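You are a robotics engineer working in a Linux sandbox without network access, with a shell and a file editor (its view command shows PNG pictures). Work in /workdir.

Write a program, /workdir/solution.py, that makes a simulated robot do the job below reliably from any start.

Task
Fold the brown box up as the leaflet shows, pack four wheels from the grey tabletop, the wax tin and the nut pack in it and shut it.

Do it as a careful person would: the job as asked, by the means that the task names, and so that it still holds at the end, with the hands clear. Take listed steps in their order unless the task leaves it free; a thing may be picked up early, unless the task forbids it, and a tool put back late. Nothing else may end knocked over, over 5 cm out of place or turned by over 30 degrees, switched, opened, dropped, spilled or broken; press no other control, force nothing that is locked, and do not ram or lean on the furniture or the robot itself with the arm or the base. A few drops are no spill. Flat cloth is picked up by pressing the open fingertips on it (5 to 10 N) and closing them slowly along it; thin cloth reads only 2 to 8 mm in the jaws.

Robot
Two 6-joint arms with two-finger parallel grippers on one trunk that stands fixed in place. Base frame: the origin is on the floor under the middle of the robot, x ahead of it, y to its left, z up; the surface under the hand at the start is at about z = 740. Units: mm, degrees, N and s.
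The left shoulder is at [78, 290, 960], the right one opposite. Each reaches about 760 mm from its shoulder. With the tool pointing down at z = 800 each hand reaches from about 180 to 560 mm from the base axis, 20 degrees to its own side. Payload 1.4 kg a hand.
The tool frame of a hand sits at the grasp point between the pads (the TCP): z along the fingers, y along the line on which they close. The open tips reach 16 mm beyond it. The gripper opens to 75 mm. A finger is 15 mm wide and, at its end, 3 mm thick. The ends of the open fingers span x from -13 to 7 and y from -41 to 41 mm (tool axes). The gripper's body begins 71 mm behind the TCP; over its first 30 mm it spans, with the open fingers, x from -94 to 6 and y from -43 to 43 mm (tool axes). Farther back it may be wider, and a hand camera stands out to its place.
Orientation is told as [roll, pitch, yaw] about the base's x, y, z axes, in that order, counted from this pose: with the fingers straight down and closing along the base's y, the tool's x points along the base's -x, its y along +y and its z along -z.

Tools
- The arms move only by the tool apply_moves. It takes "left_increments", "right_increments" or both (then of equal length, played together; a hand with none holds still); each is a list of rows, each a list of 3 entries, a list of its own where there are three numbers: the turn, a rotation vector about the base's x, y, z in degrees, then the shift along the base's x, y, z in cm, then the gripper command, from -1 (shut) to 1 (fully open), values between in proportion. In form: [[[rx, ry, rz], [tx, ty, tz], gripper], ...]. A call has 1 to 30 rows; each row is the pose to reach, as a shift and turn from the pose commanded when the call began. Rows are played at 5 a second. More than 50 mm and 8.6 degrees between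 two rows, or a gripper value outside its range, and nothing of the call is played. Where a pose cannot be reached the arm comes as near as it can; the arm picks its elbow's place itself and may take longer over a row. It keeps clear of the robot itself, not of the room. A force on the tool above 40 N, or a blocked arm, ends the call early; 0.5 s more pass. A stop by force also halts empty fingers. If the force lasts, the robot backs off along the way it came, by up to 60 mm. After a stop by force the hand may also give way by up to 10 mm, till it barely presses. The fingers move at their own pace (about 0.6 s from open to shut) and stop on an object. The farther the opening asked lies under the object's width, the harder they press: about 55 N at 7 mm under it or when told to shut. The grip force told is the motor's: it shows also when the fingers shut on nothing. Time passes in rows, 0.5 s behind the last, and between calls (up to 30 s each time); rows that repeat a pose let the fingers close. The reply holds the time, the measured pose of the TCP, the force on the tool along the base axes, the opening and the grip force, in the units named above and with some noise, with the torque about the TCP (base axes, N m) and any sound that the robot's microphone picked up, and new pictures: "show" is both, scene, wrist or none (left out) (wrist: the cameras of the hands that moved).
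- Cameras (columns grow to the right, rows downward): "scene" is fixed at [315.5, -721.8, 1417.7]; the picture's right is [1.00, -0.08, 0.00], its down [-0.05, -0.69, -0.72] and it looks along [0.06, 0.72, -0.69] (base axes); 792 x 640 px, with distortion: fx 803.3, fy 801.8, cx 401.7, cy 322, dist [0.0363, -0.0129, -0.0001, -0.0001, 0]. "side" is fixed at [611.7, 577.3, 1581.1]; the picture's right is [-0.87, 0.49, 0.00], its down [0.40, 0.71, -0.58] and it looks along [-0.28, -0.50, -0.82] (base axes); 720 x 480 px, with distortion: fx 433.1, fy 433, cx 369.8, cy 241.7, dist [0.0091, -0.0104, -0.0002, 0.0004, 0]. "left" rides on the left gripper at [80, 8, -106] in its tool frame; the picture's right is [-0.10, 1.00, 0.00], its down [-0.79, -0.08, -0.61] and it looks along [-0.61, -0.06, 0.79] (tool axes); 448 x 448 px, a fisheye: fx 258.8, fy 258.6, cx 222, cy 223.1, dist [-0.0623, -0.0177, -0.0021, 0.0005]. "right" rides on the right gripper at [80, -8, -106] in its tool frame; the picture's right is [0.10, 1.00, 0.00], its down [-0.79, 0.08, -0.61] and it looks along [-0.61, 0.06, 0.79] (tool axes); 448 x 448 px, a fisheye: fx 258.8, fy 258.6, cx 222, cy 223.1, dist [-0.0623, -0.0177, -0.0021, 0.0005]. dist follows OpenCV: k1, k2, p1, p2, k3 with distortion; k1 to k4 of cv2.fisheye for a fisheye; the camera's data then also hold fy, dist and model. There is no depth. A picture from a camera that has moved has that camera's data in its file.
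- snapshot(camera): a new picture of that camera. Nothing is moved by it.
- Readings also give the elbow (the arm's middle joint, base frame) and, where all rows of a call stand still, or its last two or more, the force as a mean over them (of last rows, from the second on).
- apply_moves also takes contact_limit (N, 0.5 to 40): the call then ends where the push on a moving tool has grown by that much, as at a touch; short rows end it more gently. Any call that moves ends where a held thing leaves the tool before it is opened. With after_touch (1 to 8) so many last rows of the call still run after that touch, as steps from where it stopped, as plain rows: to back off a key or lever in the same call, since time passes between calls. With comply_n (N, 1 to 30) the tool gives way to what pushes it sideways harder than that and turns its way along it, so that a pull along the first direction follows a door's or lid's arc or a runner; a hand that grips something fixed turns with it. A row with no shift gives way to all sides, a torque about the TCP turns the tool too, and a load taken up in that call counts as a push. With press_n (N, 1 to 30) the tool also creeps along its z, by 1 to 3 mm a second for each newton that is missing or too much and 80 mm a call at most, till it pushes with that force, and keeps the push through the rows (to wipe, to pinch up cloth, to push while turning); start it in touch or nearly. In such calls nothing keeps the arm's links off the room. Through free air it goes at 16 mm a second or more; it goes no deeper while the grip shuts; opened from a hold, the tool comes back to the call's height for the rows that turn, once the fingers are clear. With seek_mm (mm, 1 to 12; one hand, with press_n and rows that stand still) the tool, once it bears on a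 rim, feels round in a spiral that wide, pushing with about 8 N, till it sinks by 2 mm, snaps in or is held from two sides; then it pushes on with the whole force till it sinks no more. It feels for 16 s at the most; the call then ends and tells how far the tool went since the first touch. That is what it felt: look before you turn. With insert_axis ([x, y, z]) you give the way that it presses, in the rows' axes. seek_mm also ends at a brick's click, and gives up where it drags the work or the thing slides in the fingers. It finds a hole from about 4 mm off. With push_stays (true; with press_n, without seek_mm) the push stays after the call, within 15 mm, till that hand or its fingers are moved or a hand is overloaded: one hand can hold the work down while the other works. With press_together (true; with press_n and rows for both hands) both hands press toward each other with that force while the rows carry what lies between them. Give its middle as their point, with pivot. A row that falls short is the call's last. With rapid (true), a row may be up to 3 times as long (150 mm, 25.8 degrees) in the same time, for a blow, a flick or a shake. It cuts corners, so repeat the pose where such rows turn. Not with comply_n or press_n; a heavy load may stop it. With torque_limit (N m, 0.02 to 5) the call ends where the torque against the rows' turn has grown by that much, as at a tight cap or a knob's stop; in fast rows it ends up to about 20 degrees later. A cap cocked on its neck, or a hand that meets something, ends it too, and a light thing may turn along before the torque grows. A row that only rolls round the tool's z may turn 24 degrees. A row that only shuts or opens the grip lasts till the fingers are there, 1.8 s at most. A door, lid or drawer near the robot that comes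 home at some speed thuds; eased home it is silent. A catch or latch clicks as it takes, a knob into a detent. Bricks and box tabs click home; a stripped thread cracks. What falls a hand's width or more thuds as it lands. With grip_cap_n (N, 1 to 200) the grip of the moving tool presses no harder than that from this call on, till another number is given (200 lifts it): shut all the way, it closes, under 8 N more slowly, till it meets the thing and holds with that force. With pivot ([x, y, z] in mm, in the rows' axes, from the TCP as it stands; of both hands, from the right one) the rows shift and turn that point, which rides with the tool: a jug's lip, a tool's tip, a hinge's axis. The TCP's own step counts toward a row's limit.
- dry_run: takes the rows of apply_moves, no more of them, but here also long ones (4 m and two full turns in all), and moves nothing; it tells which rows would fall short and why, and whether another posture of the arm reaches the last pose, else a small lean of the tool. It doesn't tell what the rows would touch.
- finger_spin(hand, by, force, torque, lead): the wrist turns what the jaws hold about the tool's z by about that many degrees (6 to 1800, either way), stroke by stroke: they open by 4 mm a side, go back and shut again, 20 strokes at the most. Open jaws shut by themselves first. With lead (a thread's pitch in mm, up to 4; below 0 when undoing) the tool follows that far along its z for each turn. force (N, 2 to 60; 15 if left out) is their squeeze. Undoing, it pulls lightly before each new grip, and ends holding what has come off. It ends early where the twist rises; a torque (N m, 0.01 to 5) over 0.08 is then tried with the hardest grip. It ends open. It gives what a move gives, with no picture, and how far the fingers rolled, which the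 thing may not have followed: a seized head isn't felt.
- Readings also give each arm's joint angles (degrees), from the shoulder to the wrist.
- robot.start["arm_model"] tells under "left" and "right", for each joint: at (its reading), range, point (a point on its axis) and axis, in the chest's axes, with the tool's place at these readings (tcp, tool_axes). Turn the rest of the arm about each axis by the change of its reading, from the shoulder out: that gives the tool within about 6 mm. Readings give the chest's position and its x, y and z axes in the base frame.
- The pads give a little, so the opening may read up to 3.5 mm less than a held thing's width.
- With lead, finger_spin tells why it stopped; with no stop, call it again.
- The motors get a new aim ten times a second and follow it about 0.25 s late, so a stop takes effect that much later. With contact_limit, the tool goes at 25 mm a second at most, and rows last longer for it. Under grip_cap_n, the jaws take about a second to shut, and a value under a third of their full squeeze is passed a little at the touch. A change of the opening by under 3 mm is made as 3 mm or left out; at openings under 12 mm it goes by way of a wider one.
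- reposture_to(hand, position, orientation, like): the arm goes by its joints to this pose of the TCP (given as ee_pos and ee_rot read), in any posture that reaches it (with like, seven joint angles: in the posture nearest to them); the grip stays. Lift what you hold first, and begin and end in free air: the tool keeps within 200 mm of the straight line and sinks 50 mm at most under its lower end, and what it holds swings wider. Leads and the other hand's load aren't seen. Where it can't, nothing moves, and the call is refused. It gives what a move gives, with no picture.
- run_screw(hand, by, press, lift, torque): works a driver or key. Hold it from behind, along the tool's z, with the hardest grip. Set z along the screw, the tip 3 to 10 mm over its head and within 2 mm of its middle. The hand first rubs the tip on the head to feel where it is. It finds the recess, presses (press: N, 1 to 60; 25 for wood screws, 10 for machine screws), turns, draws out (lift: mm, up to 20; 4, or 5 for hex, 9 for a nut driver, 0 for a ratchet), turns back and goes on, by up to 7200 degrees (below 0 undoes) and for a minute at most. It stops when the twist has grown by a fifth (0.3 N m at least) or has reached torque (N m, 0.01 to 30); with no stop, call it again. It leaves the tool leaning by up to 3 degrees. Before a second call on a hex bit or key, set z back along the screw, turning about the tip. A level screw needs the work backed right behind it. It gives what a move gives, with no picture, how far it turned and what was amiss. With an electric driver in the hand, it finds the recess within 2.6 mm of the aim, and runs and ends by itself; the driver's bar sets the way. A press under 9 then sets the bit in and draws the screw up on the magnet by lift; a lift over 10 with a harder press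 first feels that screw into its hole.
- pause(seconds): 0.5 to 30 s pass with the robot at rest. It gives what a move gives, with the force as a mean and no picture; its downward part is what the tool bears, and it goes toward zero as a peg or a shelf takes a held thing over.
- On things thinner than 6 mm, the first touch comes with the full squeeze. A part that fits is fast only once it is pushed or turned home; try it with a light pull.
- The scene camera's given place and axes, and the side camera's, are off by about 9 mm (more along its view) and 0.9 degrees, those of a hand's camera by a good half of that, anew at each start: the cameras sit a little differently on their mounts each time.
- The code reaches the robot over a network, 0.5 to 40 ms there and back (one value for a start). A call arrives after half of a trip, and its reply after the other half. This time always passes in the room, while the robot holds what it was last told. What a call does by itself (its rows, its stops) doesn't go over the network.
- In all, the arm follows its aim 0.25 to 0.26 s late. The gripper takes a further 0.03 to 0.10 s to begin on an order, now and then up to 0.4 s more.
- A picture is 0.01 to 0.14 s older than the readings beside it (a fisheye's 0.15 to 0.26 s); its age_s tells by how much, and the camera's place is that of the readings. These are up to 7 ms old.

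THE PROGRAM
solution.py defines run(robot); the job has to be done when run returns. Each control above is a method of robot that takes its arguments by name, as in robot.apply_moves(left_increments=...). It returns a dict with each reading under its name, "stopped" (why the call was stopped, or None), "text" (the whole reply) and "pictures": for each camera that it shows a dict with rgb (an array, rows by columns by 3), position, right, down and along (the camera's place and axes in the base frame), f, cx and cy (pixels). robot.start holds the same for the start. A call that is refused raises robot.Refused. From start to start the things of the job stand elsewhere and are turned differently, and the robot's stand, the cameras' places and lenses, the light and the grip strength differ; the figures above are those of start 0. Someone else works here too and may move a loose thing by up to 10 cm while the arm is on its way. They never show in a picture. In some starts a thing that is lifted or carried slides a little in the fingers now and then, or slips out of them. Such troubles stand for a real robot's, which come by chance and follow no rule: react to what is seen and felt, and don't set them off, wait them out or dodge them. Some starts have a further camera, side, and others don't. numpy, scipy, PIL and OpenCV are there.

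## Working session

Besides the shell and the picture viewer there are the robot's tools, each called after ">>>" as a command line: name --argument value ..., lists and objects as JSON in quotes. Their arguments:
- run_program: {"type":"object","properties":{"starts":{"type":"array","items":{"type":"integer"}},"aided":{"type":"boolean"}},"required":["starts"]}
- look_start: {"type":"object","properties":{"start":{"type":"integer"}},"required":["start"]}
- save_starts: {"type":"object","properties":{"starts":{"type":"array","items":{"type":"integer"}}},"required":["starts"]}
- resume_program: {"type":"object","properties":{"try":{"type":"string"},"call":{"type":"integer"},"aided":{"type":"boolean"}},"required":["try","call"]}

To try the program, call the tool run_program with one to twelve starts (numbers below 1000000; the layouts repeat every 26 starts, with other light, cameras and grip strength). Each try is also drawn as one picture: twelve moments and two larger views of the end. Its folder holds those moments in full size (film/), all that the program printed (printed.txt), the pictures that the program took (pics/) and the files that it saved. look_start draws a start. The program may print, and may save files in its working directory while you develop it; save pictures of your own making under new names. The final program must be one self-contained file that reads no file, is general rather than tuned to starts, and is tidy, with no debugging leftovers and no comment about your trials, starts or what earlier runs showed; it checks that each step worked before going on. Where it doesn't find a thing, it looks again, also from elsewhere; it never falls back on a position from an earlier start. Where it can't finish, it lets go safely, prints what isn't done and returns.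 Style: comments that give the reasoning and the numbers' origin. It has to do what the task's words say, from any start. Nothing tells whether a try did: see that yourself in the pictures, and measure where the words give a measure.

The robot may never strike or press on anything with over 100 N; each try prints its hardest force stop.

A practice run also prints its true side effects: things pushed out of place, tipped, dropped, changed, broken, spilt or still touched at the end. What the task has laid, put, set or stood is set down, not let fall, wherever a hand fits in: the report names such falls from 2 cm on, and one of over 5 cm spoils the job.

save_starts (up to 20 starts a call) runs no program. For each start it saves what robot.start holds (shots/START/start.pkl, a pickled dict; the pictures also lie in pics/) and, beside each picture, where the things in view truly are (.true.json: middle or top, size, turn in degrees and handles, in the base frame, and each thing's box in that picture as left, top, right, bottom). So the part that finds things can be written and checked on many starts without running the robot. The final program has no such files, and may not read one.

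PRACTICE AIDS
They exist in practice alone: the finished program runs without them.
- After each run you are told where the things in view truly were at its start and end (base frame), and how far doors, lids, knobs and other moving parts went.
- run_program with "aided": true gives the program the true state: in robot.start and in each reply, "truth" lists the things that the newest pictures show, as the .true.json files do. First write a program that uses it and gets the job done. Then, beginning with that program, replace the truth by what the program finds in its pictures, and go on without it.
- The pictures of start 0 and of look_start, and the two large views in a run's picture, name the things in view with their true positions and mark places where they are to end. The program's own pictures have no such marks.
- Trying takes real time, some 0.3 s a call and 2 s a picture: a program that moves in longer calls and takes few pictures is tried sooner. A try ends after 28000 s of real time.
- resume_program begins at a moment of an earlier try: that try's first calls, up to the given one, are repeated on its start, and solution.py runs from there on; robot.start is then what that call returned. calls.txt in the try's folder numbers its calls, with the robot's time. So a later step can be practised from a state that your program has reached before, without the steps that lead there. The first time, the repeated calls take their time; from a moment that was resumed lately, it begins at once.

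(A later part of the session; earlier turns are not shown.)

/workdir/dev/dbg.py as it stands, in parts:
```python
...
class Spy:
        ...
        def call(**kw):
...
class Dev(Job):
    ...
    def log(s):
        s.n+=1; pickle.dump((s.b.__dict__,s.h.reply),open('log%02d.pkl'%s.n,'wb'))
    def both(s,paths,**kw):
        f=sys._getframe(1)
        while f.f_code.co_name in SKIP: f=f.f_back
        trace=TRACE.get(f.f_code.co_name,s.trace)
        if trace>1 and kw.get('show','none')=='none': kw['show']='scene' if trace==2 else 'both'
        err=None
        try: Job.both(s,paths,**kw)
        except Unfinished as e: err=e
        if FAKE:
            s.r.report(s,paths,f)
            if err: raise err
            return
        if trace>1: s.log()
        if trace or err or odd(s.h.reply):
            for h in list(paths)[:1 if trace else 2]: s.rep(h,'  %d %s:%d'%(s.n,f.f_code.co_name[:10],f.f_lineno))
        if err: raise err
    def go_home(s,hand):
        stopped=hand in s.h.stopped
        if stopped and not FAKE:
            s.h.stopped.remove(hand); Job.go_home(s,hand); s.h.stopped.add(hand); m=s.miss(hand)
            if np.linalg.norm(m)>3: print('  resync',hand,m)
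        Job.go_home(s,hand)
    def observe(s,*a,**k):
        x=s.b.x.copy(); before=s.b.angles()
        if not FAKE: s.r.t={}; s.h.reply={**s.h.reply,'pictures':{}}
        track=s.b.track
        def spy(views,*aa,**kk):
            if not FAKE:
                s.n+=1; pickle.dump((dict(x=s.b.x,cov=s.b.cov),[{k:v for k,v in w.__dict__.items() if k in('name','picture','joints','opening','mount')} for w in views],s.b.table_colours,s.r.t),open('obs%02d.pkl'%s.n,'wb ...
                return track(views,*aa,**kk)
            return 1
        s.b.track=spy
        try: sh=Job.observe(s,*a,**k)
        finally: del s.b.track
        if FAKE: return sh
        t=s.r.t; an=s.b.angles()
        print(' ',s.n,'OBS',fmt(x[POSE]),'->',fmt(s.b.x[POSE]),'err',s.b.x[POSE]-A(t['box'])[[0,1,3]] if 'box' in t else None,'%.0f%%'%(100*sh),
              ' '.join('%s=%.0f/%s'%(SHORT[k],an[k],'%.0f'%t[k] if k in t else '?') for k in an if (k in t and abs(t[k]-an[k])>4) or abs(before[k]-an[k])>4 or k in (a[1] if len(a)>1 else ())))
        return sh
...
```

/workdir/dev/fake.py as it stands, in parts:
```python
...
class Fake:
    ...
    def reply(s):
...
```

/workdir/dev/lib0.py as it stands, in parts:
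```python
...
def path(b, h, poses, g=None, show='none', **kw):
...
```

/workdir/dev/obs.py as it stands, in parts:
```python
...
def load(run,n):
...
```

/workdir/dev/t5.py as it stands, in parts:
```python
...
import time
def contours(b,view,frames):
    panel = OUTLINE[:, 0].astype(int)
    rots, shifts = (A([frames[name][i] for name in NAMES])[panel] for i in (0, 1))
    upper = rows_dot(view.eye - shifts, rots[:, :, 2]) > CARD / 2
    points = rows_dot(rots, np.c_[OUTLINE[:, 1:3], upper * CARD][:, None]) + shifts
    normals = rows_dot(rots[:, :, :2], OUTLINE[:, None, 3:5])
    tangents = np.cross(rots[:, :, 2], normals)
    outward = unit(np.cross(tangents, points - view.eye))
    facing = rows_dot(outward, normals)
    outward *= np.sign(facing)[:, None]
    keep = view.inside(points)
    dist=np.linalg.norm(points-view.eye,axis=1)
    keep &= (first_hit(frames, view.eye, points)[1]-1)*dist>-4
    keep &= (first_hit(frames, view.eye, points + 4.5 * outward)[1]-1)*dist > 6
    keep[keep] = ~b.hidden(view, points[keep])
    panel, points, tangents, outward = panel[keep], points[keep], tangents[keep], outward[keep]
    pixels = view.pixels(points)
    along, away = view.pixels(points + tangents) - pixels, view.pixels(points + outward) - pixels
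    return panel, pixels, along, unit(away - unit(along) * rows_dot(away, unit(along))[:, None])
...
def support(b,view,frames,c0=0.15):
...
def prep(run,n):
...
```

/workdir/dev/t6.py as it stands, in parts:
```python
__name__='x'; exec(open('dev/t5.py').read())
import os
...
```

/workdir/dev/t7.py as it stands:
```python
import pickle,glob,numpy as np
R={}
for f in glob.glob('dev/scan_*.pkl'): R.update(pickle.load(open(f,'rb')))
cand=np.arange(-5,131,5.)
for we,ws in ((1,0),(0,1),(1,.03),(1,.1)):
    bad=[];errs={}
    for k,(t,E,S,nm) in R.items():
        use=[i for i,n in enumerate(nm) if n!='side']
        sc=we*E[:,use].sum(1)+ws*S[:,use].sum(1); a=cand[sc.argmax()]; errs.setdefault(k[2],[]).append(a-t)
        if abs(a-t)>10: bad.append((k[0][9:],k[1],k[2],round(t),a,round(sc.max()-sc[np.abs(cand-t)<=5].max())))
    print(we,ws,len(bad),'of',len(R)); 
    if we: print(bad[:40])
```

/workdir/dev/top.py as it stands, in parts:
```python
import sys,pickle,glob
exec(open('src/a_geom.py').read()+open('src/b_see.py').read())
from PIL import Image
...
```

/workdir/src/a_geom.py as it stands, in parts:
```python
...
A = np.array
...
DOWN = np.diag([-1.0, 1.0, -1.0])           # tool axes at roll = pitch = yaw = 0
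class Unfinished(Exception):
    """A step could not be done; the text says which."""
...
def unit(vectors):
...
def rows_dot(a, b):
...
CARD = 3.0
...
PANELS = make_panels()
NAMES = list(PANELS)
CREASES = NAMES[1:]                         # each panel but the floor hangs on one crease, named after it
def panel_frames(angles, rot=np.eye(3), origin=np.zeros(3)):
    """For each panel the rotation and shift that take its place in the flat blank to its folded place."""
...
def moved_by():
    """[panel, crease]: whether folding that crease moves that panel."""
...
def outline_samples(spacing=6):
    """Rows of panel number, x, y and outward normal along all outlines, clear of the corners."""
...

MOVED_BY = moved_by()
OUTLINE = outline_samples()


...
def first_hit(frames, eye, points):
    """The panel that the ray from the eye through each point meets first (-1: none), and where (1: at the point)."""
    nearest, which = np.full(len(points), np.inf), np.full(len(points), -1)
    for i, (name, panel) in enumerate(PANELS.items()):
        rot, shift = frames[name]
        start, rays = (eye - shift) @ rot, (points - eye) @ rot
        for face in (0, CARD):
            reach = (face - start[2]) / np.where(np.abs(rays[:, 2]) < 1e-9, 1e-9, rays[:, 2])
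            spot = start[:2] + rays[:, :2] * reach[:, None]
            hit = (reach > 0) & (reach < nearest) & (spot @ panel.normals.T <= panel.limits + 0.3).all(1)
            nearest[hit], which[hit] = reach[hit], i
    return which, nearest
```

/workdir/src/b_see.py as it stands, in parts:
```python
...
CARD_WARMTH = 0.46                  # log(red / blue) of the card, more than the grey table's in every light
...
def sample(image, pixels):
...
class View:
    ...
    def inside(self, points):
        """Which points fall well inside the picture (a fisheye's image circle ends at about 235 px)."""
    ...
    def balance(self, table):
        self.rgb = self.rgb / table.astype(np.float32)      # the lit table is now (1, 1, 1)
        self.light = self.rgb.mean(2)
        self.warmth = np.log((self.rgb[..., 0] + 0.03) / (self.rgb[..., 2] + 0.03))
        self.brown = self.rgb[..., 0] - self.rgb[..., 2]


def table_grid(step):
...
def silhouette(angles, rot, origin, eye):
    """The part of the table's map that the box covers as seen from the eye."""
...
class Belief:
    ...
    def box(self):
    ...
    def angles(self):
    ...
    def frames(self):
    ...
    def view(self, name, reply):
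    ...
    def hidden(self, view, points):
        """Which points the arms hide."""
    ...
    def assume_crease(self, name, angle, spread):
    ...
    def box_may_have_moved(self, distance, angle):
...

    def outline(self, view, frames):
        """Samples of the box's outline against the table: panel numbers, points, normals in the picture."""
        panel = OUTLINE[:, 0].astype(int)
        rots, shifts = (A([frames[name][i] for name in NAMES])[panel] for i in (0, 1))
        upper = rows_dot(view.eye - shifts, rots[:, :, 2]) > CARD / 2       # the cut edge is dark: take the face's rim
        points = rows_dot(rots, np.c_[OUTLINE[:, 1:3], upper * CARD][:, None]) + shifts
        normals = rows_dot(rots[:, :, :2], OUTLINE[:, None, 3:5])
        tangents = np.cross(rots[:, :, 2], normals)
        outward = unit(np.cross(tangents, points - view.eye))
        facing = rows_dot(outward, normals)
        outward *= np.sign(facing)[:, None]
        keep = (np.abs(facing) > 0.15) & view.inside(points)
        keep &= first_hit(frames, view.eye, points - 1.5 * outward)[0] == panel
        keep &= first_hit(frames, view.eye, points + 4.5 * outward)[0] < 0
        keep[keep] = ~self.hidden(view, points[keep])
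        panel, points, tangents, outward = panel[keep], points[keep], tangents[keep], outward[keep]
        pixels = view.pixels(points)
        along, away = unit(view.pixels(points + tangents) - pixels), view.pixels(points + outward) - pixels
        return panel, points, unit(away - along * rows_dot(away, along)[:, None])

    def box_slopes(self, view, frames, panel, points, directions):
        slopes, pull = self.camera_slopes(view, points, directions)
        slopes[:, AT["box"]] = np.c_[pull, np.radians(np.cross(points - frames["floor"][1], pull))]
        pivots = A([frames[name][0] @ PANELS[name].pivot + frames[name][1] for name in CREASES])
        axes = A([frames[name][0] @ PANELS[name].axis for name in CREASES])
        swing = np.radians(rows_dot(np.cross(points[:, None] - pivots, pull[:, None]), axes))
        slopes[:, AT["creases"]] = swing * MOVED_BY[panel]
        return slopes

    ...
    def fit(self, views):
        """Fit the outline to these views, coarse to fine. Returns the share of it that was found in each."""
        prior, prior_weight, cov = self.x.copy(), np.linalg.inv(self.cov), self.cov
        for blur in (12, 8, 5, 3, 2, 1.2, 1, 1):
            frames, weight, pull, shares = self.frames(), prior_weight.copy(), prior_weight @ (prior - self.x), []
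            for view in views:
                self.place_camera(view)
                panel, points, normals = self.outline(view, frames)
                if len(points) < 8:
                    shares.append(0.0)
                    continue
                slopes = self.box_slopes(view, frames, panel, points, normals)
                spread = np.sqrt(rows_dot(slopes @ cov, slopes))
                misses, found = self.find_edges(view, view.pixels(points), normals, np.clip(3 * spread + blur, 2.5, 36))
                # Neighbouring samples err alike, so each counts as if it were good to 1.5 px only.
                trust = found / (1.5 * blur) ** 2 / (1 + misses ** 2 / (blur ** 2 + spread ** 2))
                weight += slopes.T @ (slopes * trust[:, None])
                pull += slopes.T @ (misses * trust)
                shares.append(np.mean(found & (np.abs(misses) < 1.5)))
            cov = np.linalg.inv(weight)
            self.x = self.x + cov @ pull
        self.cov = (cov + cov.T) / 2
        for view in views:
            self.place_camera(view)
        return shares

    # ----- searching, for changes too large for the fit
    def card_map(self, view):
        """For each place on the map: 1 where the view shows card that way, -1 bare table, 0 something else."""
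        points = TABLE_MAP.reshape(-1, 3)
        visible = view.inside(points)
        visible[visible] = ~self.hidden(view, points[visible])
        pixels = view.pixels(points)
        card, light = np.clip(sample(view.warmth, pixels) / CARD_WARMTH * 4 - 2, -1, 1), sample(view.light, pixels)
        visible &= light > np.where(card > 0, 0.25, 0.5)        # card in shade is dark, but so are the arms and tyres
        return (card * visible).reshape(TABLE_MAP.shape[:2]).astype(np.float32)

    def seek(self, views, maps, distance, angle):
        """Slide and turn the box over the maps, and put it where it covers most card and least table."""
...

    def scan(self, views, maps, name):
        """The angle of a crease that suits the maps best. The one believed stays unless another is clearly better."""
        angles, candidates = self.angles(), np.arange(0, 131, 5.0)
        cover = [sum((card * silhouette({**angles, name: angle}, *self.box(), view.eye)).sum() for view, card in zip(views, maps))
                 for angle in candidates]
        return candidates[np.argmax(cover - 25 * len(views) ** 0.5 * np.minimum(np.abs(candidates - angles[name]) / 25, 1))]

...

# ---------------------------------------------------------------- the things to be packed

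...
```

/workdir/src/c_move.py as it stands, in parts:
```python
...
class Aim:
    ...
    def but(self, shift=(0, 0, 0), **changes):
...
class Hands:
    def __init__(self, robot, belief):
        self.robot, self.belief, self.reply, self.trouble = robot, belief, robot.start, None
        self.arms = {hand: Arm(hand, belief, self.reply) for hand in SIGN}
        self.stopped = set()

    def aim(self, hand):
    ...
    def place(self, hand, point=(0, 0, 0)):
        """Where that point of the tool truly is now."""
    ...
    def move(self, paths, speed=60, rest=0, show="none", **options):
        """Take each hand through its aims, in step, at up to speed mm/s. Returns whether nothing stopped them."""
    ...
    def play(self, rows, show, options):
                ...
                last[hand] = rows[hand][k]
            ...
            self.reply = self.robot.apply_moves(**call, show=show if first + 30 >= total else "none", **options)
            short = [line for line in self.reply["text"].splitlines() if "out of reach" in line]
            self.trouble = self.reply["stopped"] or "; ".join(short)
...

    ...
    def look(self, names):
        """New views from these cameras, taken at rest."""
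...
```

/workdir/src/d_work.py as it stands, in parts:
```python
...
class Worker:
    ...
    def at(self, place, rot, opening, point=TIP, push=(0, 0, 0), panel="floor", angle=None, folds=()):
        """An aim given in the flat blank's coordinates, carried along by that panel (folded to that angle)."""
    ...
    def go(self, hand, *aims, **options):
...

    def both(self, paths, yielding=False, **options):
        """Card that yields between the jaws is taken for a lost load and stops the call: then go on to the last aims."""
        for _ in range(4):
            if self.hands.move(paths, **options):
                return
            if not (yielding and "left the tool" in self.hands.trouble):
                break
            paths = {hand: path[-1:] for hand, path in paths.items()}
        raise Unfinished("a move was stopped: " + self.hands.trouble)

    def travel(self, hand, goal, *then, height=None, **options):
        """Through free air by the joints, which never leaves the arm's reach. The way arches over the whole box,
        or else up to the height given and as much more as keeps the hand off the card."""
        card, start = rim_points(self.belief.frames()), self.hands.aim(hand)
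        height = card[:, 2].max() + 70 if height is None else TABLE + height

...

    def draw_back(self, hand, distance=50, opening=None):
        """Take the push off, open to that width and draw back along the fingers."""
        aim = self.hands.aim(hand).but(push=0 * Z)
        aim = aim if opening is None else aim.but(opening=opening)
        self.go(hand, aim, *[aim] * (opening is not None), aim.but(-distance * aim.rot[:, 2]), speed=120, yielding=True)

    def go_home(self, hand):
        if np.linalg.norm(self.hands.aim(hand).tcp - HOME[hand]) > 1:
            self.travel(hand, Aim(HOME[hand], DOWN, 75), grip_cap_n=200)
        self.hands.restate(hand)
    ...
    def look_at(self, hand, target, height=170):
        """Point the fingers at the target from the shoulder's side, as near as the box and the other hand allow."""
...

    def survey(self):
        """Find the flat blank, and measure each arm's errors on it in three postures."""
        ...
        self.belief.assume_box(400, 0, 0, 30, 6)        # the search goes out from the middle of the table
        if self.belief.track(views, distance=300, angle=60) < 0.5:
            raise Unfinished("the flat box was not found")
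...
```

View /workdir/dev/v.png

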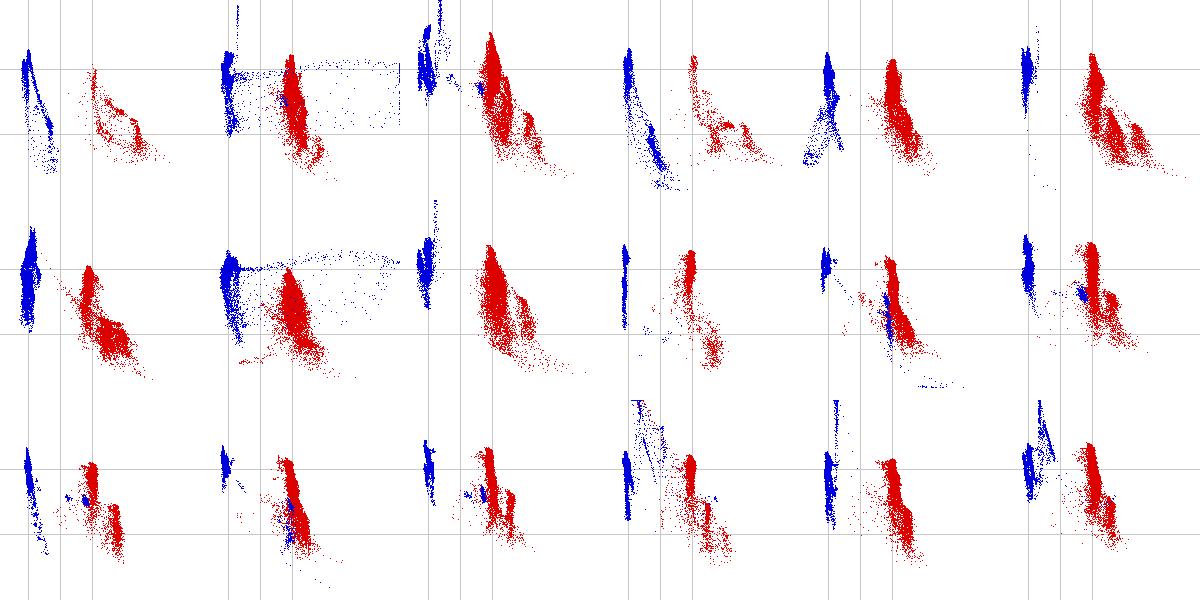

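```bash
cd /workdir && python3 - <<'E'
s=open('dev/t5.py').read()
s=s.replace("def contours(","""def cut_edges():
    beyond=OUTLINE[:,1:3]+OUTLINE[:,3:5]; cut=np.ones(len(OUTLINE),bool)
    for name in CREASES:
        for a,c in ((name,PANELS[name].parent),(PANELS[name].parent,name)):
            cut&=(OUTLINE[:,0]!=NAMES.index(a))|(beyond@PANELS[c].normals.T>PANELS[c].limits).any(1)
    return cut
CUT=cut_edges()
def contours(""").replace("keep = view.inside(points)","keep = view.inside(points)&CUT")
open('dev/t5.py','w').write(s)
s=open('src/b_see.py').read()
s=s.replace("card, light = np.clip(sample(view.warmth, pixels) / CARD_WARMTH * 4 - 2, -1, 1), sample(view.light, pixels)","card, light = np.clip((sample(view.warmth, pixels) - 0.32) / 0.1, -1, 1), sample(view.light, pixels)")
open('src/b_see.py','w').write(s)
E
./mk.sh 'Dev.trace=0'; time (python3 dev/t6.py 053_start22 053_start4 053_start5 & python3 dev/t6.py 053_start7 053_start23 053_start12; wait); sed -i 's/round(t),a,/round(t),int(a),/; s/if we: print/print/' dev/t7.py; python3 dev/t7.py
```

```text
1 0 53 of 365
[('22', 9, 'front wall', 89, 75, 10), ('22', 10, 'front wall', 89, 120, 26), ('22', 11, 'front wall', 90, 125, 23), ('22', 12, 'front wall', 89, 125, 30), ('22', 15, 'front wall', 90, 75, 10), ('22', 15, 'inner wall', 99, 110, 29), ('22', 15, 'left front ear', 90, 75, 4), ('22', 17, 'right lid wing', 91, 75, 0), ('22', 17, 'inner wall', 99, 120, 12), ('22', 21, 'lid flap', 70, 125, 1), ('22', 21, 'inner wall', 99, 110, 26), ('22', 23, 'inner wall', 99, 110, 27), ('22', 25, 'lid flap', 72, 20, 3), ('22', 25, 'front wall', 90, 75, 7), ('22', 25, 'inner wall', 100, 110, 28), ('22', 27, 'lid flap', 72, 130, 1), ('4', 9, 'front wall', 89, 105, 14), ('4', 9, 'inner wall', 93, 105, 25), ('4', 10, 'front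 wall', 89, 125, 33), ('4', 11, 'front wall', 89, 125, 32), ('4', 12, 'left front ear', 90, 100, 4), ('4', 15, 'front wall', 90, 100, 6), ('4', 17, 'right lid wing', 91, 80, 4), ('4', 17, 'inner wall', 97, 15, 3), ('4', 21, 'lid flap', 69, 125, 7), ('4', 21, 'inner wall', 98, 110, 23), ('4', 22, 'inner wall', 100, 110, 26), ('4', 23, 'lid flap', 69, 120, 4), ('4', 23, 'right front ear', 90, 130, 1), ('4', 23, 'right lid wing', 91, 80, 2), ('4', 23, 'front wall', 90, 55, 19), ('4', 24, 'front wall', 89, 50, 20), ('4', 24, 'lid flap', 87, 75, 0), ('4', 24, 'lid', 93, 130, 18), ('4', 24, 'back wall', 87, 110, 7), ('4', 24, 'left lid wing', 90, 75, 5), ('7', 9, 'front wall', 89, 75, 12), ('7', 9, 'inner wall', 91, 105, 40), ('7', 10, 'front wall', 89, 125, 15), ('7', 11, 'inner wall', 92, 105, 32)]
0 1 62 of 365
[('22', 4, 'right back ear', -3, 20, 2), ('22', 5, 'right front ear', -1, 10, 16), ('22', 6, 'left back ear', -1, 10, 4), ('22', 9, 'right back ear', -2, 15, 3), ('22', 9, 'inner wall', 95, 5, 0), ('22', 11, 'left back ear', -1, 10, 8), ('22', 15, 'inner wall', 99, 5, 0), ('22', 15, 'right back ear', 89, 75, 0), ('22', 17, 'inner wall', 99, 5, 0), ('22', 17, 'right back ear', 89, 20, 0), ('22', 19, 'right back ear', 89, 35, 0), ('22', 21, 'inner wall', 99, 5, 0), ('22', 21, 'right back ear', 89, 120, 1), ('22', 23, 'inner wall', 99, 5, 0), ('22', 25, 'lid flap', 72, 25, 7), ('22', 25, 'inner wall', 100, 10, 0), ('22', 27, 'lid flap', 72, 25, 11), ('4', 5, 'right front ear', -1, 10, 19), ('4', 6, 'left back ear', -1, 15, 1), ('4', 9, 'inner wall', 93, 0, 0), ('4', 11, 'left back ear', -1, 10, 5), ('4', 15, 'right lid wing', 1, 30, 27), ('4', 15, 'inner wall', 96, 5, 0), ('4', 15, 'right back ear', 88, 120, 0), ('4', 17, 'right lid wing', 91, 110, 1), ('4', 17, 'inner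 wall', 97, 5, 0), ('4', 17, 'right back ear', 88, 20, 0), ('4', 21, 'lid flap', 69, 120, 10), ('4', 21, 'inner wall', 98, 5, 0), ('4', 21, 'right back ear', 88, 120, 1), ('4', 22, 'inner wall', 100, 110, 0), ('4', 22, 'right back ear', 88, 45, 2), ('4', 23, 'right back ear', 88, 60, 1), ('4', 24, 'lid flap', 87, 70, 0), ('5', 6, 'left back ear', -1, 20, 3), ('5', 8, 'left back ear', -1, 20, 9), ('5', 10, 'right back ear', -2, 10, 3), ('5', 10, 'right front ear', 72, 55, 0), ('7', 5, 'right front ear', -1, 10, 23), ('7', 6, 'left back ear', -1, 15, 9)]
1 0.03 48 of 365
[('22', 9, 'front wall', 89, 105, 6), ('22', 10, 'front wall', 89, 120, 26), ('22', 11, 'front wall', 90, 125, 23), ('22', 12, 'front wall', 89, 125, 31), ('22', 15, 'front wall', 90, 100, 4), ('22', 15, 'inner wall', 99, 110, 29), ('22', 15, 'left front ear', 90, 75, 3), ('22', 17, 'inner wall', 99, 120, 11), ('22', 21, 'lid flap', 70, 125, 1), ('22', 21, 'inner wall', 99, 110, 26), ('22', 23, 'inner wall', 99, 110, 27), ('22', 25, 'lid flap', 72, 20, 3), ('22', 25, 'inner wall', 100, 110, 28), ('22', 27, 'lid flap', 72, 25, 1), ('4', 9, 'front wall', 89, 105, 13), ('4', 9, 'inner wall', 93, 105, 25), ('4', 10, 'front wall', 89, 125, 34), ('4', 11, 'front wall', 89, 125, 31), ('4', 12, 'left front ear', 90, 100, 4), ('4', 17, 'right lid wing', 91, 80, 3), ('4', 17, 'inner wall', 97, 15, 3), ('4', 21, 'lid flap', 69, 125, 7), ('4', 21, 'inner wall', 98, 110, 23), ('4', 22, 'inner wall', 100, 110, 26), ('4', 23, 'lid flap', 69, 120, 2), ('4', 23, 'right front ear', 90, 130, 1), ('4', 23, 'right lid wing', 91, 80, 1), ('4', 23, 'front wall', 90, 105, 3), ('4', 24, 'front wall', 89, 125, 6), ('4', 24, 'lid flap', 87, 75, 0), ('4', 24, 'lid', 93, 130, 18), ('7', 9, 'front wall', 89, 105, 9), ('7', 9, 'inner wall',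 91, 105, 40), ('7', 10, 'front wall', 89, 110, 14), ('7', 11, 'inner wall', 92, 105, 29), ('7', 12, 'front wall', 89, 110, 16), ('7', 15, 'front wall', 89, 105, 16), ('7', 15, 'inner wall', 94, 105, 44), ('7', 17, 'right lid wing', 91, 80, 2), ('7', 22, 'front wall', 90, 105, 18)]
1 0.1 41 of 365
[('22', 10, 'front wall', 89, 120, 25), ('22', 11, 'front wall', 90, 125, 23), ('22', 12, 'front wall', 89, 125, 31), ('22', 15, 'inner wall', 99, 110, 29), ('22', 15, 'left front ear', 90, 75, 1), ('22', 17, 'inner wall', 99, 120, 10), ('22', 21, 'lid flap', 70, 125, 1), ('22', 21, 'inner wall', 99, 110, 26), ('22', 23, 'inner wall', 99, 110, 27), ('22', 25, 'lid flap', 72, 20, 3), ('22', 25, 'inner wall', 100, 110, 28), ('22', 27, 'lid flap', 72, 25, 2), ('4', 9, 'front wall', 89, 105, 4), ('4', 9, 'inner wall', 93, 105, 25), ('4', 10, 'front wall', 89, 125, 35), ('4', 11, 'front wall', 89, 125, 31), ('4', 12, 'left front ear', 90, 100, 4), ('4', 17, 'right lid wing', 91, 80, 1), ('4', 17, 'inner wall', 97, 15, 3), ('4', 21, 'lid flap', 69, 125, 8), ('4', 21, 'inner wall', 98, 110, 23), ('4', 22, 'inner wall', 100, 110, 26), ('4', 23, 'right front ear', 90, 130, 1), ('4', 24, 'lid flap', 87, 75, 0), ('4', 24, 'lid', 93, 130, 17), ('7', 9, 'front wall', 89, 105, 2), ('7', 9, 'inner wall', 91, 105, 38), ('7', 10, 'front wall', 89, 105, 15), ('7', 10, 'right front ear', 90, 100, 1), ('7', 11, 'inner wall', 92, 105, 22), ('7', 12, 'right front ear', 90, 100, 1), ('7', 12, 'front wall', 89, 110, 10), ('7', 15, 'front wall', 89, 105, 4), ('7', 15, 'inner wall', 94, 105, 44), ('7', 22, 'front wall', 90, 105, 10), ('7', 23, 'right front ear', 90, 130, 15), ('7', 23, 'right lid wing', 91, 80, 5), ('7', 24, 'inner wall', 93, 110, 23), ('7', 24, 'lid flap', 86, 65, 5), ('7', 24, 'lid',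 94, 105, 13)]
real	2m58.139s
user	5m7.830s
sys	0m6.344s
```

```bash
cd /workdir && cat > dev/t10.py <<'E'
__name__='x'; exec(open('dev/t5.py').read())
cand=np.arange(60,104,3.)
print(cand)
for run,n,k in (('053_start5',7,'right front ear'),('053_start5',8,'left front ear'),('053_start22',6,'right front ear'),('053_start22',7,'left front ear'),('053_start23',6,'right front ear'),('053_start23',7,'left front ear'),('053_start4',6,'right front ear'),('053_start7',7,'left front ear'),('053_start12',8,'left front ear'),('053_start22',11,'right back ear'),('053_start22',12,'left back ear'),('053_start4',12,'left back ear'),('053_start7',17,'right lid wing'),('053_start7',19,'left lid wing')):
    b,views,t,sh=prep(run,n); an=b.angles(); views=[v for v in views if v.name!='side']
    E=A([sum(support(b,v,panel_frames({**an,k:a},*b.box())) for v in views) for a in cand])
    print(run[9:],n,k,t.get(k),'best',cand[E.argmax()],(E-E.max()).round().astype(int))
E
python3 dev/t10.py
```

```text
[ 60.  63.  66.  69.  72.  75.  78.  81.  84.  87.  90.  93.  96.  99. 102.]
5 7 right front ear 72.1 best 72.0 [-32 -30 -18  -6   0  -1 -12 -25 -29 -28 -29 -32 -35 -42 -48]
5 8 left front ear 85.4 best 87.0 [-45 -42 -39 -35 -33 -32 -28 -13  -3   0  -1 -18 -25 -30 -40]
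22 6 right front ear 86.7 best 87.0 [-47 -47 -43 -42 -38 -30 -26 -20  -3   0  -5 -18 -23 -29 -39]
22 7 left front ear 74.7 best 75.0 [-44 -36 -25 -13  -2   0  -3  -9 -12 -15 -24 -26 -31 -39 -45]
23 6 right front ear 76.9 best 78.0 [-38 -32 -28 -28 -13  -3   0 -11 -27 -35 -35 -32 -34 -41 -45]
23 7 left front ear 85.7 best 87.0 [-50 -45 -42 -38 -35 -29 -18  -8  -4   0  -2 -15 -22 -30 -35]
4 6 right front ear 86.0 best 84.0 [-52 -51 -49 -46 -37 -32 -24 -11   0  -1  -7 -20 -27 -33 -41]
7 7 left front ear 85.8 best 87.0 [-48 -46 -41 -36 -30 -26 -27 -12  -7   0  -8 -22 -30 -33 -43]
12 8 left front ear 87.2 best 87.0 [-49 -47 -46 -39 -34 -28 -24 -18  -6   0  -1  -6 -17 -27 -32]
22 11 right back ear 89.7 best 87.0 [-28 -27 -27 -25 -25 -22 -14  -5  -1   0   0  -4 -11 -12 -14]
22 12 left back ear 91.5 best 90.0 [-30 -29 -27 -26 -24 -22 -19 -15  -7  -1   0  -1  -4 -16 -18]
4 12 left back ear 91.4 best 90.0 [-29 -29 -28 -27 -24 -23 -19 -15  -5  -1   0  -1  -4 -14 -19]
7 17 right lid wing 90.9 best 78.0 [-54 -50 -22 -19 -17 -15   0 -15 -25 -11  -8  -7 -13 -27 -36]
7 19 left lid wing 90.0 best 81.0 [-21 -18 -16 -14 -12 -10  -1   0  -1  -1  -2  -8 -14 -15 -19]
```

```bash
cd /workdir && for s in 23 12 22; do echo "--- $s"; awk '/^== 7/{p=1} /^== 8/{p=0} /trying again/{if(p)print; p=0} p' runs/053_start$s/printed.txt | grep -v "look_at\|observe:\|take_side" | cut -c5-150 | sed 's/roll_front://' | awk 'NR>8' | head -42; done
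```

```text
--- 23
raise_fron:1441 l -149,25,21 d -2,5,1 F -3,2,-5 w0 
raise_fron:1442 l -80,25,78 d 2,2,2 F -4,1,-0 w43 
1462 r 14,-123,22 d 3,5,0 F 2,2,2 w2 
1463 l -75,25,93 d 9,-0,12 F -1,-2,-2 w43 
1463 l -75,25,93 d 9,-1,11 F 0,-1,-1 w43 
1463 l -75,25,93 d 9,-1,11 F -0,0,-1 w43 
1463 l -75,25,93 d 8,-0,10 F -0,-0,0 w43 
1463 l -67,25,90 d 8,-3,9 F -4,-0,7 w52 
1463 l -67,25,90 d 8,-1,9 F -0,-0,4 w52 
1463 l -67,25,90 d 8,-1,8 F -3,-2,7 w52 
1463 l -67,25,90 d 8,-1,8 F -2,0,7 w52 
1463 l -60,25,87 d 7,-2,6 F -2,-1,9 w57 
1463 l -60,25,87 d 7,-2,6 F -1,-0,9 w57 
1463 l -60,25,87 d 7,-2,6 F 2,-1,8 w57 
1463 l -60,25,87 d 6,-2,6 F 2,-3,8 w57 
1463 l -53,25,81 d -22,-2,-20 F 0,-1,7 w57 
1463 l -53,25,81 d -33,-1,-31 F -4,-2,7 w57 
1463 l -53,25,81 d -28,-0,-29 F -3,-2,5 w57 
1463 l -53,25,81 d -17,0,-20 F -2,-1,3 w56 
1463 l -47,25,75 d -13,-1,-16 F -5,-0,3 w56 
1463 l -47,25,75 d -11,-1,-14 F -1,1,1 w56 
1463 l -47,25,75 d -8,-0,-10 F -1,-1,1 w56 
1463 l -47,25,75 d -5,1,-9 F -4,-1,1 w56 
1463 l -43,25,67 d -3,1,3 F -5,-0,1 w54 
1463 l -41,25,59 d 1,1,7 F -5,1,4 w49 
1463 l -41,25,59 d 1,1,6 F -5,-0,5 w49 
1463 l -41,25,59 d 4,1,1 F -2,-2,3 w49 
1463 l -40,25,50 d 4,1,5 F -6,-2,5 w46 
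1463 l -41,25,42 d 3,1,8 F -6,-1,7 w43 
1463 l -41,25,42 d 2,1,7 F -5,-0,8 w43 
1463 l -41,25,42 d 2,1,6 F -4,0,10 w43 
1463 l -41,25,42 d 2,1,5 F -3,-1,10 w43 
1463 l -44,25,34 d 2,1,9 F -8,-1,13 w39 
1463 l -44,25,34 d 2,1,8 F -7,-1,14 w39 
1463 l -44,25,34 d 2,2,7 F -7,-2,16 w39 
1463 l -44,25,34 d 2,2,7 F -3,-2,15 w39 
1464 l -83,25,24 d 4,-0,16 F -6,0,15 w38 
1464 l -83,25,24 d 4,0,16 F -5,-1,16 w38 
1464 l -83,25,24 d 3,2,15 F -6,-1,16 w38 
1464 l -83,25,24 d 3,2,14 F -8,-1,18 w37 
1464 l -65,28,23 d 0,0,0 F 1,-1,2 w32  stops so far: 1, the hardest at 40 N stopped in row 1 (left hand): the force on the tool passed 
ng again, since a move was stopped: stopped in row 1 (left hand): the force on the tool passed its limit at 40 N (the readings are from after the 
--- 12
raise_fron:1441 l -149,25,21 d 1,3,3 F -2,1,-3 w0 
raise_fron:1442 l -80,25,78 d 5,1,4 F -3,-0,-1 w43 
1462 r 12,-116,25 d 4,2,-2 F 2,3,3 w2 
1463 l -75,25,93 d 5,-1,4 F -3,-1,-2 w43 
1463 l -75,25,93 d 5,-0,7 F -1,-0,-2 w43 
1463 l -75,25,93 d 5,-2,5 F -3,-0,1 w43 
1463 l -75,25,93 d 2,-1,3 F -2,-1,-1 w43 
1463 l -67,25,90 d -8,-1,-11 F -5,0,2 w52 
1463 l -67,25,90 d -8,-1,-11 F -5,-0,3 w52 
1463 l -67,25,90 d -7,-1,-11 F -5,1,0 w52 
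1463 l -67,25,90 d -6,1,-8 F -6,0,-2 w52 
1463 l -60,25,87 d -7,1,-5 F -9,1,3 w57 
1463 l -60,25,87 d -5,1,-5 F -7,-1,3 w57 
1463 l -60,25,87 d -5,1,-5 F -8,1,2 w56 
1463 l -60,25,87 d -4,1,-5 F -8,-0,4 w56 
1463 l -53,25,81 d -4,1,-3 F -9,1,3 w57 
1463 l -47,25,75 d -4,1,-4 F -11,-1,5 w57 
1463 l -43,25,67 d -5,1,-1 F -9,1,5 w53 
1463 l -41,25,59 d -6,1,3 F -12,-0,8 w48 
1463 l -41,25,59 d -5,1,1 F -10,0,8 w48 
1463 l -40,25,50 d 9,1,5 F -10,0,9 w46 
1463 l -40,25,50 d 9,1,5 F -7,2,9 w46 
1463 l -40,25,50 d 9,1,4 F -7,1,9 w46 
1463 l -40,25,50 d 9,1,4 F -4,1,8 w46 
1463 l -41,25,42 d 6,0,8 F -9,0,10 w43 
1463 l -41,25,42 d 6,0,7 F -7,1,10 w43 
1463 l -41,25,42 d 6,1,5 F -8,1,10 w43 
1463 l -41,25,42 d 5,0,3 F -5,1,11 w43 
1463 l -44,25,34 d 5,0,-3 F -6,1,8 w39 
1464 l -83,25,24 d 2,1,2 F -8,-0,8 w34 
1464 l -83,25,15 d 2,-2,-11 F -6,-0,4 w31 
1464 l -83,25,15 d 2,-2,-11 F -1,1,4 w31 
1464 l -83,25,15 d 1,-2,-11 F -6,-1,2 w31 
1464 l -83,25,15 d 1,-2,-10 F 3,1,2 w31 
1466 l -83,25,17 d 2,-2,-11 F 1,2,-2 w23 
1466 l -83,25,17 d 1,-2,-10 F -2,0,-2 w16 
1466 l -83,25,17 d 2,-1,-11 F 4,0,1 w8 
1468 l -83,25,17 d 2,-1,-11 F 4,-0,0 w8 
1469 l -83,25,17 d -3,-3,-17 F 3,0,20 w8 
1470 l -83,25,17 d -1,0,-11 F 2,-1,-0 w8 
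fold_front:1477 r 29,-117,72 d 0,-0,-2 F -1,1,-3 w30 
fold_front:1477 r 147,-311,220 d -1,-1,-1 F 2,3,2 w75 
--- 22
raise_fron:1441 l -149,25,21 d 1,4,5 F -4,2,-3 w0 
raise_fron:1442 l -80,25,78 d 4,1,5 F -6,1,2 w43 
1462 r 10,-120,24 d 5,2,-0 F 2,2,3 w2 
1463 l -75,25,93 d 4,-1,5 F -2,-0,0 w40 
1463 l -75,25,93 d 4,-1,5 F -3,-1,-0 w40 
1463 l -75,25,93 d 4,-1,5 F -4,-1,-0 w40 
1463 l -75,25,93 d 4,-1,5 F -1,-2,1 w40 
1463 l -67,25,90 d -11,-2,-17 F -7,-1,3 w52 
1463 l -67,25,90 d -11,-1,-16 F -6,-0,0 w52 
1463 l -67,25,90 d -10,-0,-15 F -8,-1,1 w52 
1463 l -67,25,90 d -5,2,-9 F -6,-1,-0 w52 
1463 l -60,25,87 d -6,2,-4 F -7,1,2 w56 
1463 l -60,25,87 d -5,2,-4 F -10,1,1 w56 
1463 l -60,25,87 d -5,2,-4 F -9,2,1 w56 
1463 l -60,25,87 d -4,3,-4 F -8,2,1 w56 
1463 l -53,25,81 d -4,2,-2 F -11,2,3 w56 
1463 l -47,25,75 d -5,2,-2 F -10,2,4 w56 
1463 l -43,25,67 d -4,1,-2 F -10,2,4 w53 
1463 l -41,25,59 d 4,0,5 F -10,2,6 w49 
1463 l -41,25,59 d 6,-0,4 F -6,1,6 w49 
1463 l -41,25,59 d 9,-1,5 F -4,3,4 w49 
1463 l -41,25,59 d 10,-1,4 F -4,-0,5 w49 
1463 l -40,25,50 d 8,-1,8 F -8,0,6 w46 
1463 l -40,25,50 d 8,-1,7 F -7,1,8 w46 
1463 l -40,25,50 d 8,-1,6 F -5,0,8 w46 
1463 l -40,25,50 d 8,-1,6 F -2,-0,8 w46 
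1463 l -41,25,42 d 5,-1,8 F -9,-1,10 w43 
1463 l -41,25,42 d 4,-1,6 F -5,0,12 w43 
1463 l -41,25,42 d 4,-0,1 F -3,0,12 w42 
1463 l -44,25,34 d 4,0,3 F -6,-1,10 w39 
1464 l -83,25,24 d 3,-1,1 F -5,0,5 w35 
1464 l -83,25,15 d 2,1,-4 F -8,-1,8 w30 
1466 l -83,25,17 d 3,2,-4 F 2,-1,2 w22 
1466 l -83,25,17 d 4,2,-4 F 1,1,2 w16 
1466 l -83,25,17 d 4,1,-3 F 4,1,1 w8 
1468 l -83,25,17 d 4,2,-3 F 2,1,1 w9 
1469 l -83,25,17 d -1,-1,-12 F 2,-0,21 w9 
1470 l -83,25,17 d 2,2,-4 F 2,-0,-1 w8 
fold_front:1477 r 27,-120,71 d 1,-0,-1 F 0,0,-1 w30 
fold_front:1477 r 149,-310,220 d 0,1,1 F 3,1,1 w72 
fold_front:1478 l -83,25,87 d -1,2,-1 F 0,0,-2 w35 
fold_front:1479 l -79,-0,65 d -1,-1,-1 F 1,0,2 w0 
```

```bash
cd /workdir && python3 - <<'E'
import pickle,glob
exec(open('dev/obs.py').read())
for f in sorted(glob.glob('runs/046_start24/log*.pkl')):
    try: r=pickle.load(open(f,'rb'))[1]
    except Exception as e: print(e); continue
    if 'heard' in r['text']:
        print([k for k in r]); print([l for l in r['text'].split('\n') if 'heard' in l or 'stop' in l]); break
E
grep -h "heard" runs/05[0-4]*/printed.txt | sed 's/.*heard/heard/' | sort | uniq -c; grep -h "stopped\|left the tool" runs/053*/printed.txt | grep -v "trying again" | sed 's/stops so far[^N]*N//' | cut -c1-230 | head -30
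```

```text
['stopped', 'text', 'time', 'left_ee_pos', 'left_ee_rot', 'left_ft_force', 'left_mean force', 'left_wrist_torque', 'left_opening', 'left_grip_force', 'left_joint angles', 'left_elbow', 'right_ee_pos', 'right_ee_rot', 'right_ft_force', 'right_mean force', 'right_wrist_torque', 'right_opening', 'right_grip_force', 'right_joint angles', 'right_elbow', "left joints allow a turn about the tool's z of", 'chest position', 'chest axes', 'heard', 'truth', 'pictures']
['heard: click, click']
      3 heard: click, click
      1 heard: thud
  16 fold_wing:1530 l -89,-72,21 d 0,0,0 F 1,3,1 w17   stopped in row 2 (left hand): the force on the tool passed its limit at 40 N (the readings are from after the stop); the commanded pose is now the measured one
  8 roll_front:1464 l -65,28,23 d 0,0,0 F 1,-1,2 w32   stopped in row 1 (left hand): the force on the tool passed its limit at 40 N (the readings are from after the stop); the commanded pose is now the measured one
  16 fold_wing:1530 l -82,-72,24 d 0,0,0 F 1,1,0 w18   stopped in row 2 (left hand): the force on the tool passed its limit at 40 N (the readings are from after the stop); the commanded pose is now the measured one
  18 fold_wing:1530 l -78,-74,23 d 0,0,0 F 1,1,0 w18   stopped in row 2 (left hand): the force on the tool passed its limit at 40 N (the readings are from after the stop); the commanded pose is now the measured one
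  14 raise_lid:1509 l -87,-71,22 d 0,0,0 F 1,1,1 w19   stopped in row 2 (left hand): the force on the tool passed its limit at 40 N (the readings are from after the stop); the commanded pose is now the measured one
  16 fold_wing:1530 l -86,-75,23 d 0,0,0 F 0,2,1 w17   stopped in row 2 (left hand): the force on the tool passed its limit at 40 N (the readings are from after the stop); the commanded pose is now the measured one
  20 fold_flap:1543 l -92,-76,22 d 0,0,0 F 0,0,0 w19   stopped in row 2 (left hand): the force on the tool passed its limit at 40 N (the readings are from after the stop); the commanded pose is now the measured one
```

```bash
cd /workdir && cp -r src dev/src_053 && python3 - <<'E'
import re
def sub(f,a,b):
    s=open(f).read(); assert s.count(a)==1,(f,a,s.count(a)); open(f,'w').write(s.replace(a,b))
# ---- geometry: cut edges
sub('src/a_geom.py','''MOVED_BY = moved_by()
OUTLINE = outline_samples()
''','''def cut_edges(samples):
    """Which samples lie on a cut edge; beyond the others the card goes on across a crease."""
    beyond, cut = samples[:, 1:3] + samples[:, 3:5], np.ones(len(samples), bool)
    for name in CREASES:
        for own, other in ((name, PANELS[name].parent), (PANELS[name].parent, name)):
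            cut &= (samples[:, 0] != NAMES.index(own)) | (beyond @ PANELS[other].normals.T > PANELS[other].limits).any(1)
    return cut


MOVED_BY = moved_by()
OUTLINE = outline_samples()
IS_CUT = cut_edges(OUTLINE)
''')
f='src/b_see.py'
sub(f,'''        self.brown = self.rgb[..., 0] - self.rgb[..., 2]
''','''        self.brown = self.rgb[..., 0] - self.rgb[..., 2]
        self.log_rgb = np.log(self.rgb + 0.05)
''')
s=open(f).read()
a=s.index('    def outline(self, view, frames):'); b=s.index('    def box_slopes(')
s=s[:a]+'''    def outline(self, view, frames, cuts=False):
        """Visible samples of the box's outline against the table, or else of all cut edges that stand free of
        what is behind them: panel numbers, points, and in the picture their tangents (px per mm) and normals."""
        panel = OUTLINE[:, 0].astype(int)
        rots, shifts = (A([frames[name][i] for name in NAMES])[panel] for i in (0, 1))
        upper = rows_dot(view.eye - shifts, rots[:, :, 2]) > CARD / 2       # the cut edge is dark: take the face's rim
        points = rows_dot(rots, np.c_[OUTLINE[:, 1:3], upper * CARD][:, None]) + shifts
        normals = rows_dot(rots[:, :, :2], OUTLINE[:, None, 3:5])
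        tangents = np.cross(rots[:, :, 2], normals)
        outward = unit(np.cross(tangents, points - view.eye))
        facing = rows_dot(outward, normals)
        outward *= np.sign(facing)[:, None]
        behind, depth = first_hit(frames, view.eye, points + 4.5 * outward)
        if cuts:
            keep = IS_CUT & (depth > 6) & (first_hit(frames, view.eye, points)[1] > -4)
        else:
            keep = (np.abs(facing) > 0.15) & (behind < 0) & (first_hit(frames, view.eye, points - 1.5 * outward)[0] == panel)
        keep &= view.inside(points)
        keep[keep] = ~self.hidden(view, points[keep])
        panel, points, tangents, outward = panel[keep], points[keep], tangents[keep], outward[keep]
        pixels = view.pixels(points)
        along, away = view.pixels(points + tangents) - pixels, view.pixels(points + outward) - pixels
        return panel, points, along, unit(away - unit(along) * rows_dot(away, unit(along))[:, None])

'''+s[b:]
a=s.index('    def scan(self, views, maps, name):'); b=s.index('# ---------------------------------------------------------------- the things to be packed')
s=s[:a]+'''    def support(self, view, card, angles):
        """How well a view bears out these crease angles: up to 1 for each sample of a cut edge that shows as a step
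        in colour (15 % tells one from grain and flutes), as much less for each that doesn't, and a tenth for each map cell."""
        _, points, along, normals = self.outline(view, panel_frames(angles, *self.box()), cuts=True)
        patches = (view.pixels(points)[:, None, None] + normals[:, None, None] * np.arange(-2.5, 2.6)[:, None, None]
                   + along[:, None, None] * A([[-2.5], [0], [2.5]]))
        colours = np.stack([sample(view.log_rgb[..., i], patches) for i in range(3)], -1).mean(2)
        step = np.linalg.norm(colours[:, 2:] - colours[:, :-2], axis=-1).max(1, initial=1e-6)
        edges = np.clip(np.log2(step / 0.15), -1, 1) * np.minimum(np.linalg.norm(along, axis=1), 1)
        return edges.sum() + 0.1 * (card * silhouette(angles, *self.box(), view.eye)).sum()

    def scan(self, views, maps, name):
        """The angle of a crease that suits the views best. Chance edges are worth some 10, so another angle
        must be better than the one believed by that much, and by twice that if it is far from it."""
        angles, candidates = self.angles(), np.arange(-3, 100, 3.0)
        support = A([sum(self.support(view, card, {**angles, name: angle}) for view, card in zip(views, maps)) for angle in candidates])
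        return candidates[np.argmax(support - np.interp(np.abs(candidates - angles[name]), [0, 12, 60], [0, 10, 20]))]

    def track(self, views, creases=(), distance=130, angle=30):
        """Find the box, and the angles of these creases, in new views. Nothing is changed unless it is found:
        a right fit meets over 70 % of the outline in the best view, a wrong one under 60 %."""
        maps, found = [self.card_map(view) for view in views], copy.deepcopy(self)
        found.seek(views, maps, distance, angle)
        trial = copy.deepcopy(found)
        share = trial.fit(views)
        for name in creases:
            scanned = trial.scan(views, maps, name)
            trial.assume_crease(name, scanned, 2)
            found.assume_crease(name, scanned, 2)
        if creases:
            trial, share = found, found.fit(views)
        if share > 0.65:
            self.x, self.cov = trial.x, trial.cov
        return share > 0.65


'''+s[b:]
s=s.replace("panel, points, normals = self.outline(view, frames)","panel, points, _, normals = self.outline(view, frames)")
s=s.replace('''Returns the share of it that was found in each."""''','''Returns the share of it that was found in the best one."""''')
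s=s.replace('''        return shares
''','''        return max(shares)
''')
s=s.replace("if len(points) < 8:\n                    shares.append(0.0)\n                    continue","if len(points) < 25:\n                    continue")
s=s.replace("prior_weight @ (prior - self.x), []","prior_weight @ (prior - self.x), [0]")
open(f,'w').write(s)
sub('src/a_geom.py','''    """The panel that the ray from the eye through each point meets first (-1: none), and where (1: at the point)."""''','''    """The panel that the ray from the eye through each point meets first (-1: none), and how far behind the point."""''')
sub('src/a_geom.py','''    return which, nearest
''','''    return which, (nearest - 1) * np.linalg.norm(points - eye, axis=1)
''')
sub('src/b_see.py','''card, light = np.clip((sample(view.warmth, pixels) - 0.32) / 0.1, -1, 1), sample(view.light, pixels)''','''card = np.clip((sample(view.warmth, pixels) - 0.32) / 0.1, -1, 1)      # the card's shadow reaches 0.25, card 0.4 and more
        light = sample(view.light, pixels)''')
# ---- hands
f='src/c_move.py'
sub(f,"        self.stopped = set()\n","        self.stopped, self.clicks = set(), 0\n")
sub(f,'''            short = [line''','''            self.clicks += str(self.reply.get("heard")).count("click")
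            short = [line''')
f='src/d_work.py'
s=open(f).read()
a=s.index('    def both('); b=s.index('    def travel(')
s=s[:a]+'''    def both(self, paths, yielding=False, **options):
        """Card that yields or snaps through is taken for a lost load or a blow, and stops the call.
        Where that is to be expected, go on from the nearest aim."""
        first = next(iter(paths))
        for _ in range(3):
            if self.hands.move(paths, **options):
                return
            if not (yielding and self.hands.reply["stopped"]):
                break
            done = np.argmin([np.linalg.norm(aim.tcp - self.hands.place(first)) for aim in paths[first]])
            paths = {hand: path[min(done, len(path) - 1):] for hand, path in paths.items()}
        raise Unfinished("a move was stopped: " + self.hands.trouble)

'''+s[b:]
a=s.index('    def draw_back('); b=s.index('    def go_home(')
s=s[:a]+'''    def draw_back(self, hand, distance=50, opening=None):
        """Take the push off, so that the fingers don't shoot ahead, then open to that width and draw back along them."""
        aim = self.hands.aim(hand).but(push=0 * Z)
        if opening is not None:
            self.go(hand, aim, aim, aim.but(opening=opening), rest=2, yielding=True)
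            aim = aim.but(opening=opening)
        self.go(hand, aim, aim.but(-distance * aim.rot[:, 2]), speed=120, yielding=True)

'''+s[b:]
a=s.index('    def observe('); b=s.index('    def survey(')
s=s[:a]+'''    def observe(self, hands=(), creases=()):
        """Find the box anew with the fixed cameras and with these hands, which are free; if need be from higher up
        and farther afield. The hands look between the box's middle and the panels whose creases are to be measured."""
        panels = [self.at([*PANELS[name].corners.mean(0), 0], DOWN, 0, panel=name).place for name in creases]
        middle = self.belief.box()[1]
        target = middle + 0.7 * (np.mean(panels, 0) - middle) if panels else middle
        for height, distance, angle in ((170, 130, 30), (260, 250, 90)):
            views = self.hands.look(self.fixed_cameras)
            for hand in hands:
                views.append(self.look_at(hand, target, height))
                self.go_home(hand)
            self.belief.box_may_have_moved(8, 3)
            if self.belief.track(views, creases, distance, angle):
                return
        raise Unfinished("the box was not found again in the shape that it should have")

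'''+s[b:]
s=s.replace("if self.belief.track(views, distance=300, angle=60) < 0.5:","if not self.belief.track(views, distance=300, angle=60):")
open(f,'w').write(s)
E
grep -n "first_hit\|\.track(\|\.fit(" src/*.py dev/dbg.py dev/obs.py | grep -v "def "
```

```text
src/b_see.py:298:        behind, depth = first_hit(frames, view.eye, points + 4.5 * outward)
src/b_see.py:300:            keep = IS_CUT & (depth > 6) & (first_hit(frames, view.eye, points)[1] > -4)
src/b_see.py:302:            keep = (np.abs(facing) > 0.15) & (behind < 0) & (first_hit(frames, view.eye, points - 1.5 * outward)[0] == panel)
src/b_see.py:407:        share = trial.fit(views)
src/b_see.py:413:            trial, share = found, found.fit(views)
src/d_work.py:165:            if self.belief.track(views, creases, distance, angle):
src/d_work.py:178:        if not self.belief.track(views, distance=300, angle=60):
src/d_work.py:187:                self.belief.fit([view])
src/e_pack.py:160:        self.belief.track([view])
src/f_fold.py:269:        self.belief.fit(self.hands.look([*self.fixed_cameras, "left"]))
dev/obs.py:16:        fr=b.frames(); P=rim_points(fr); vis=first_hit(fr,v.eye,P)[1]>0.985; px=v.pixels(P)
```

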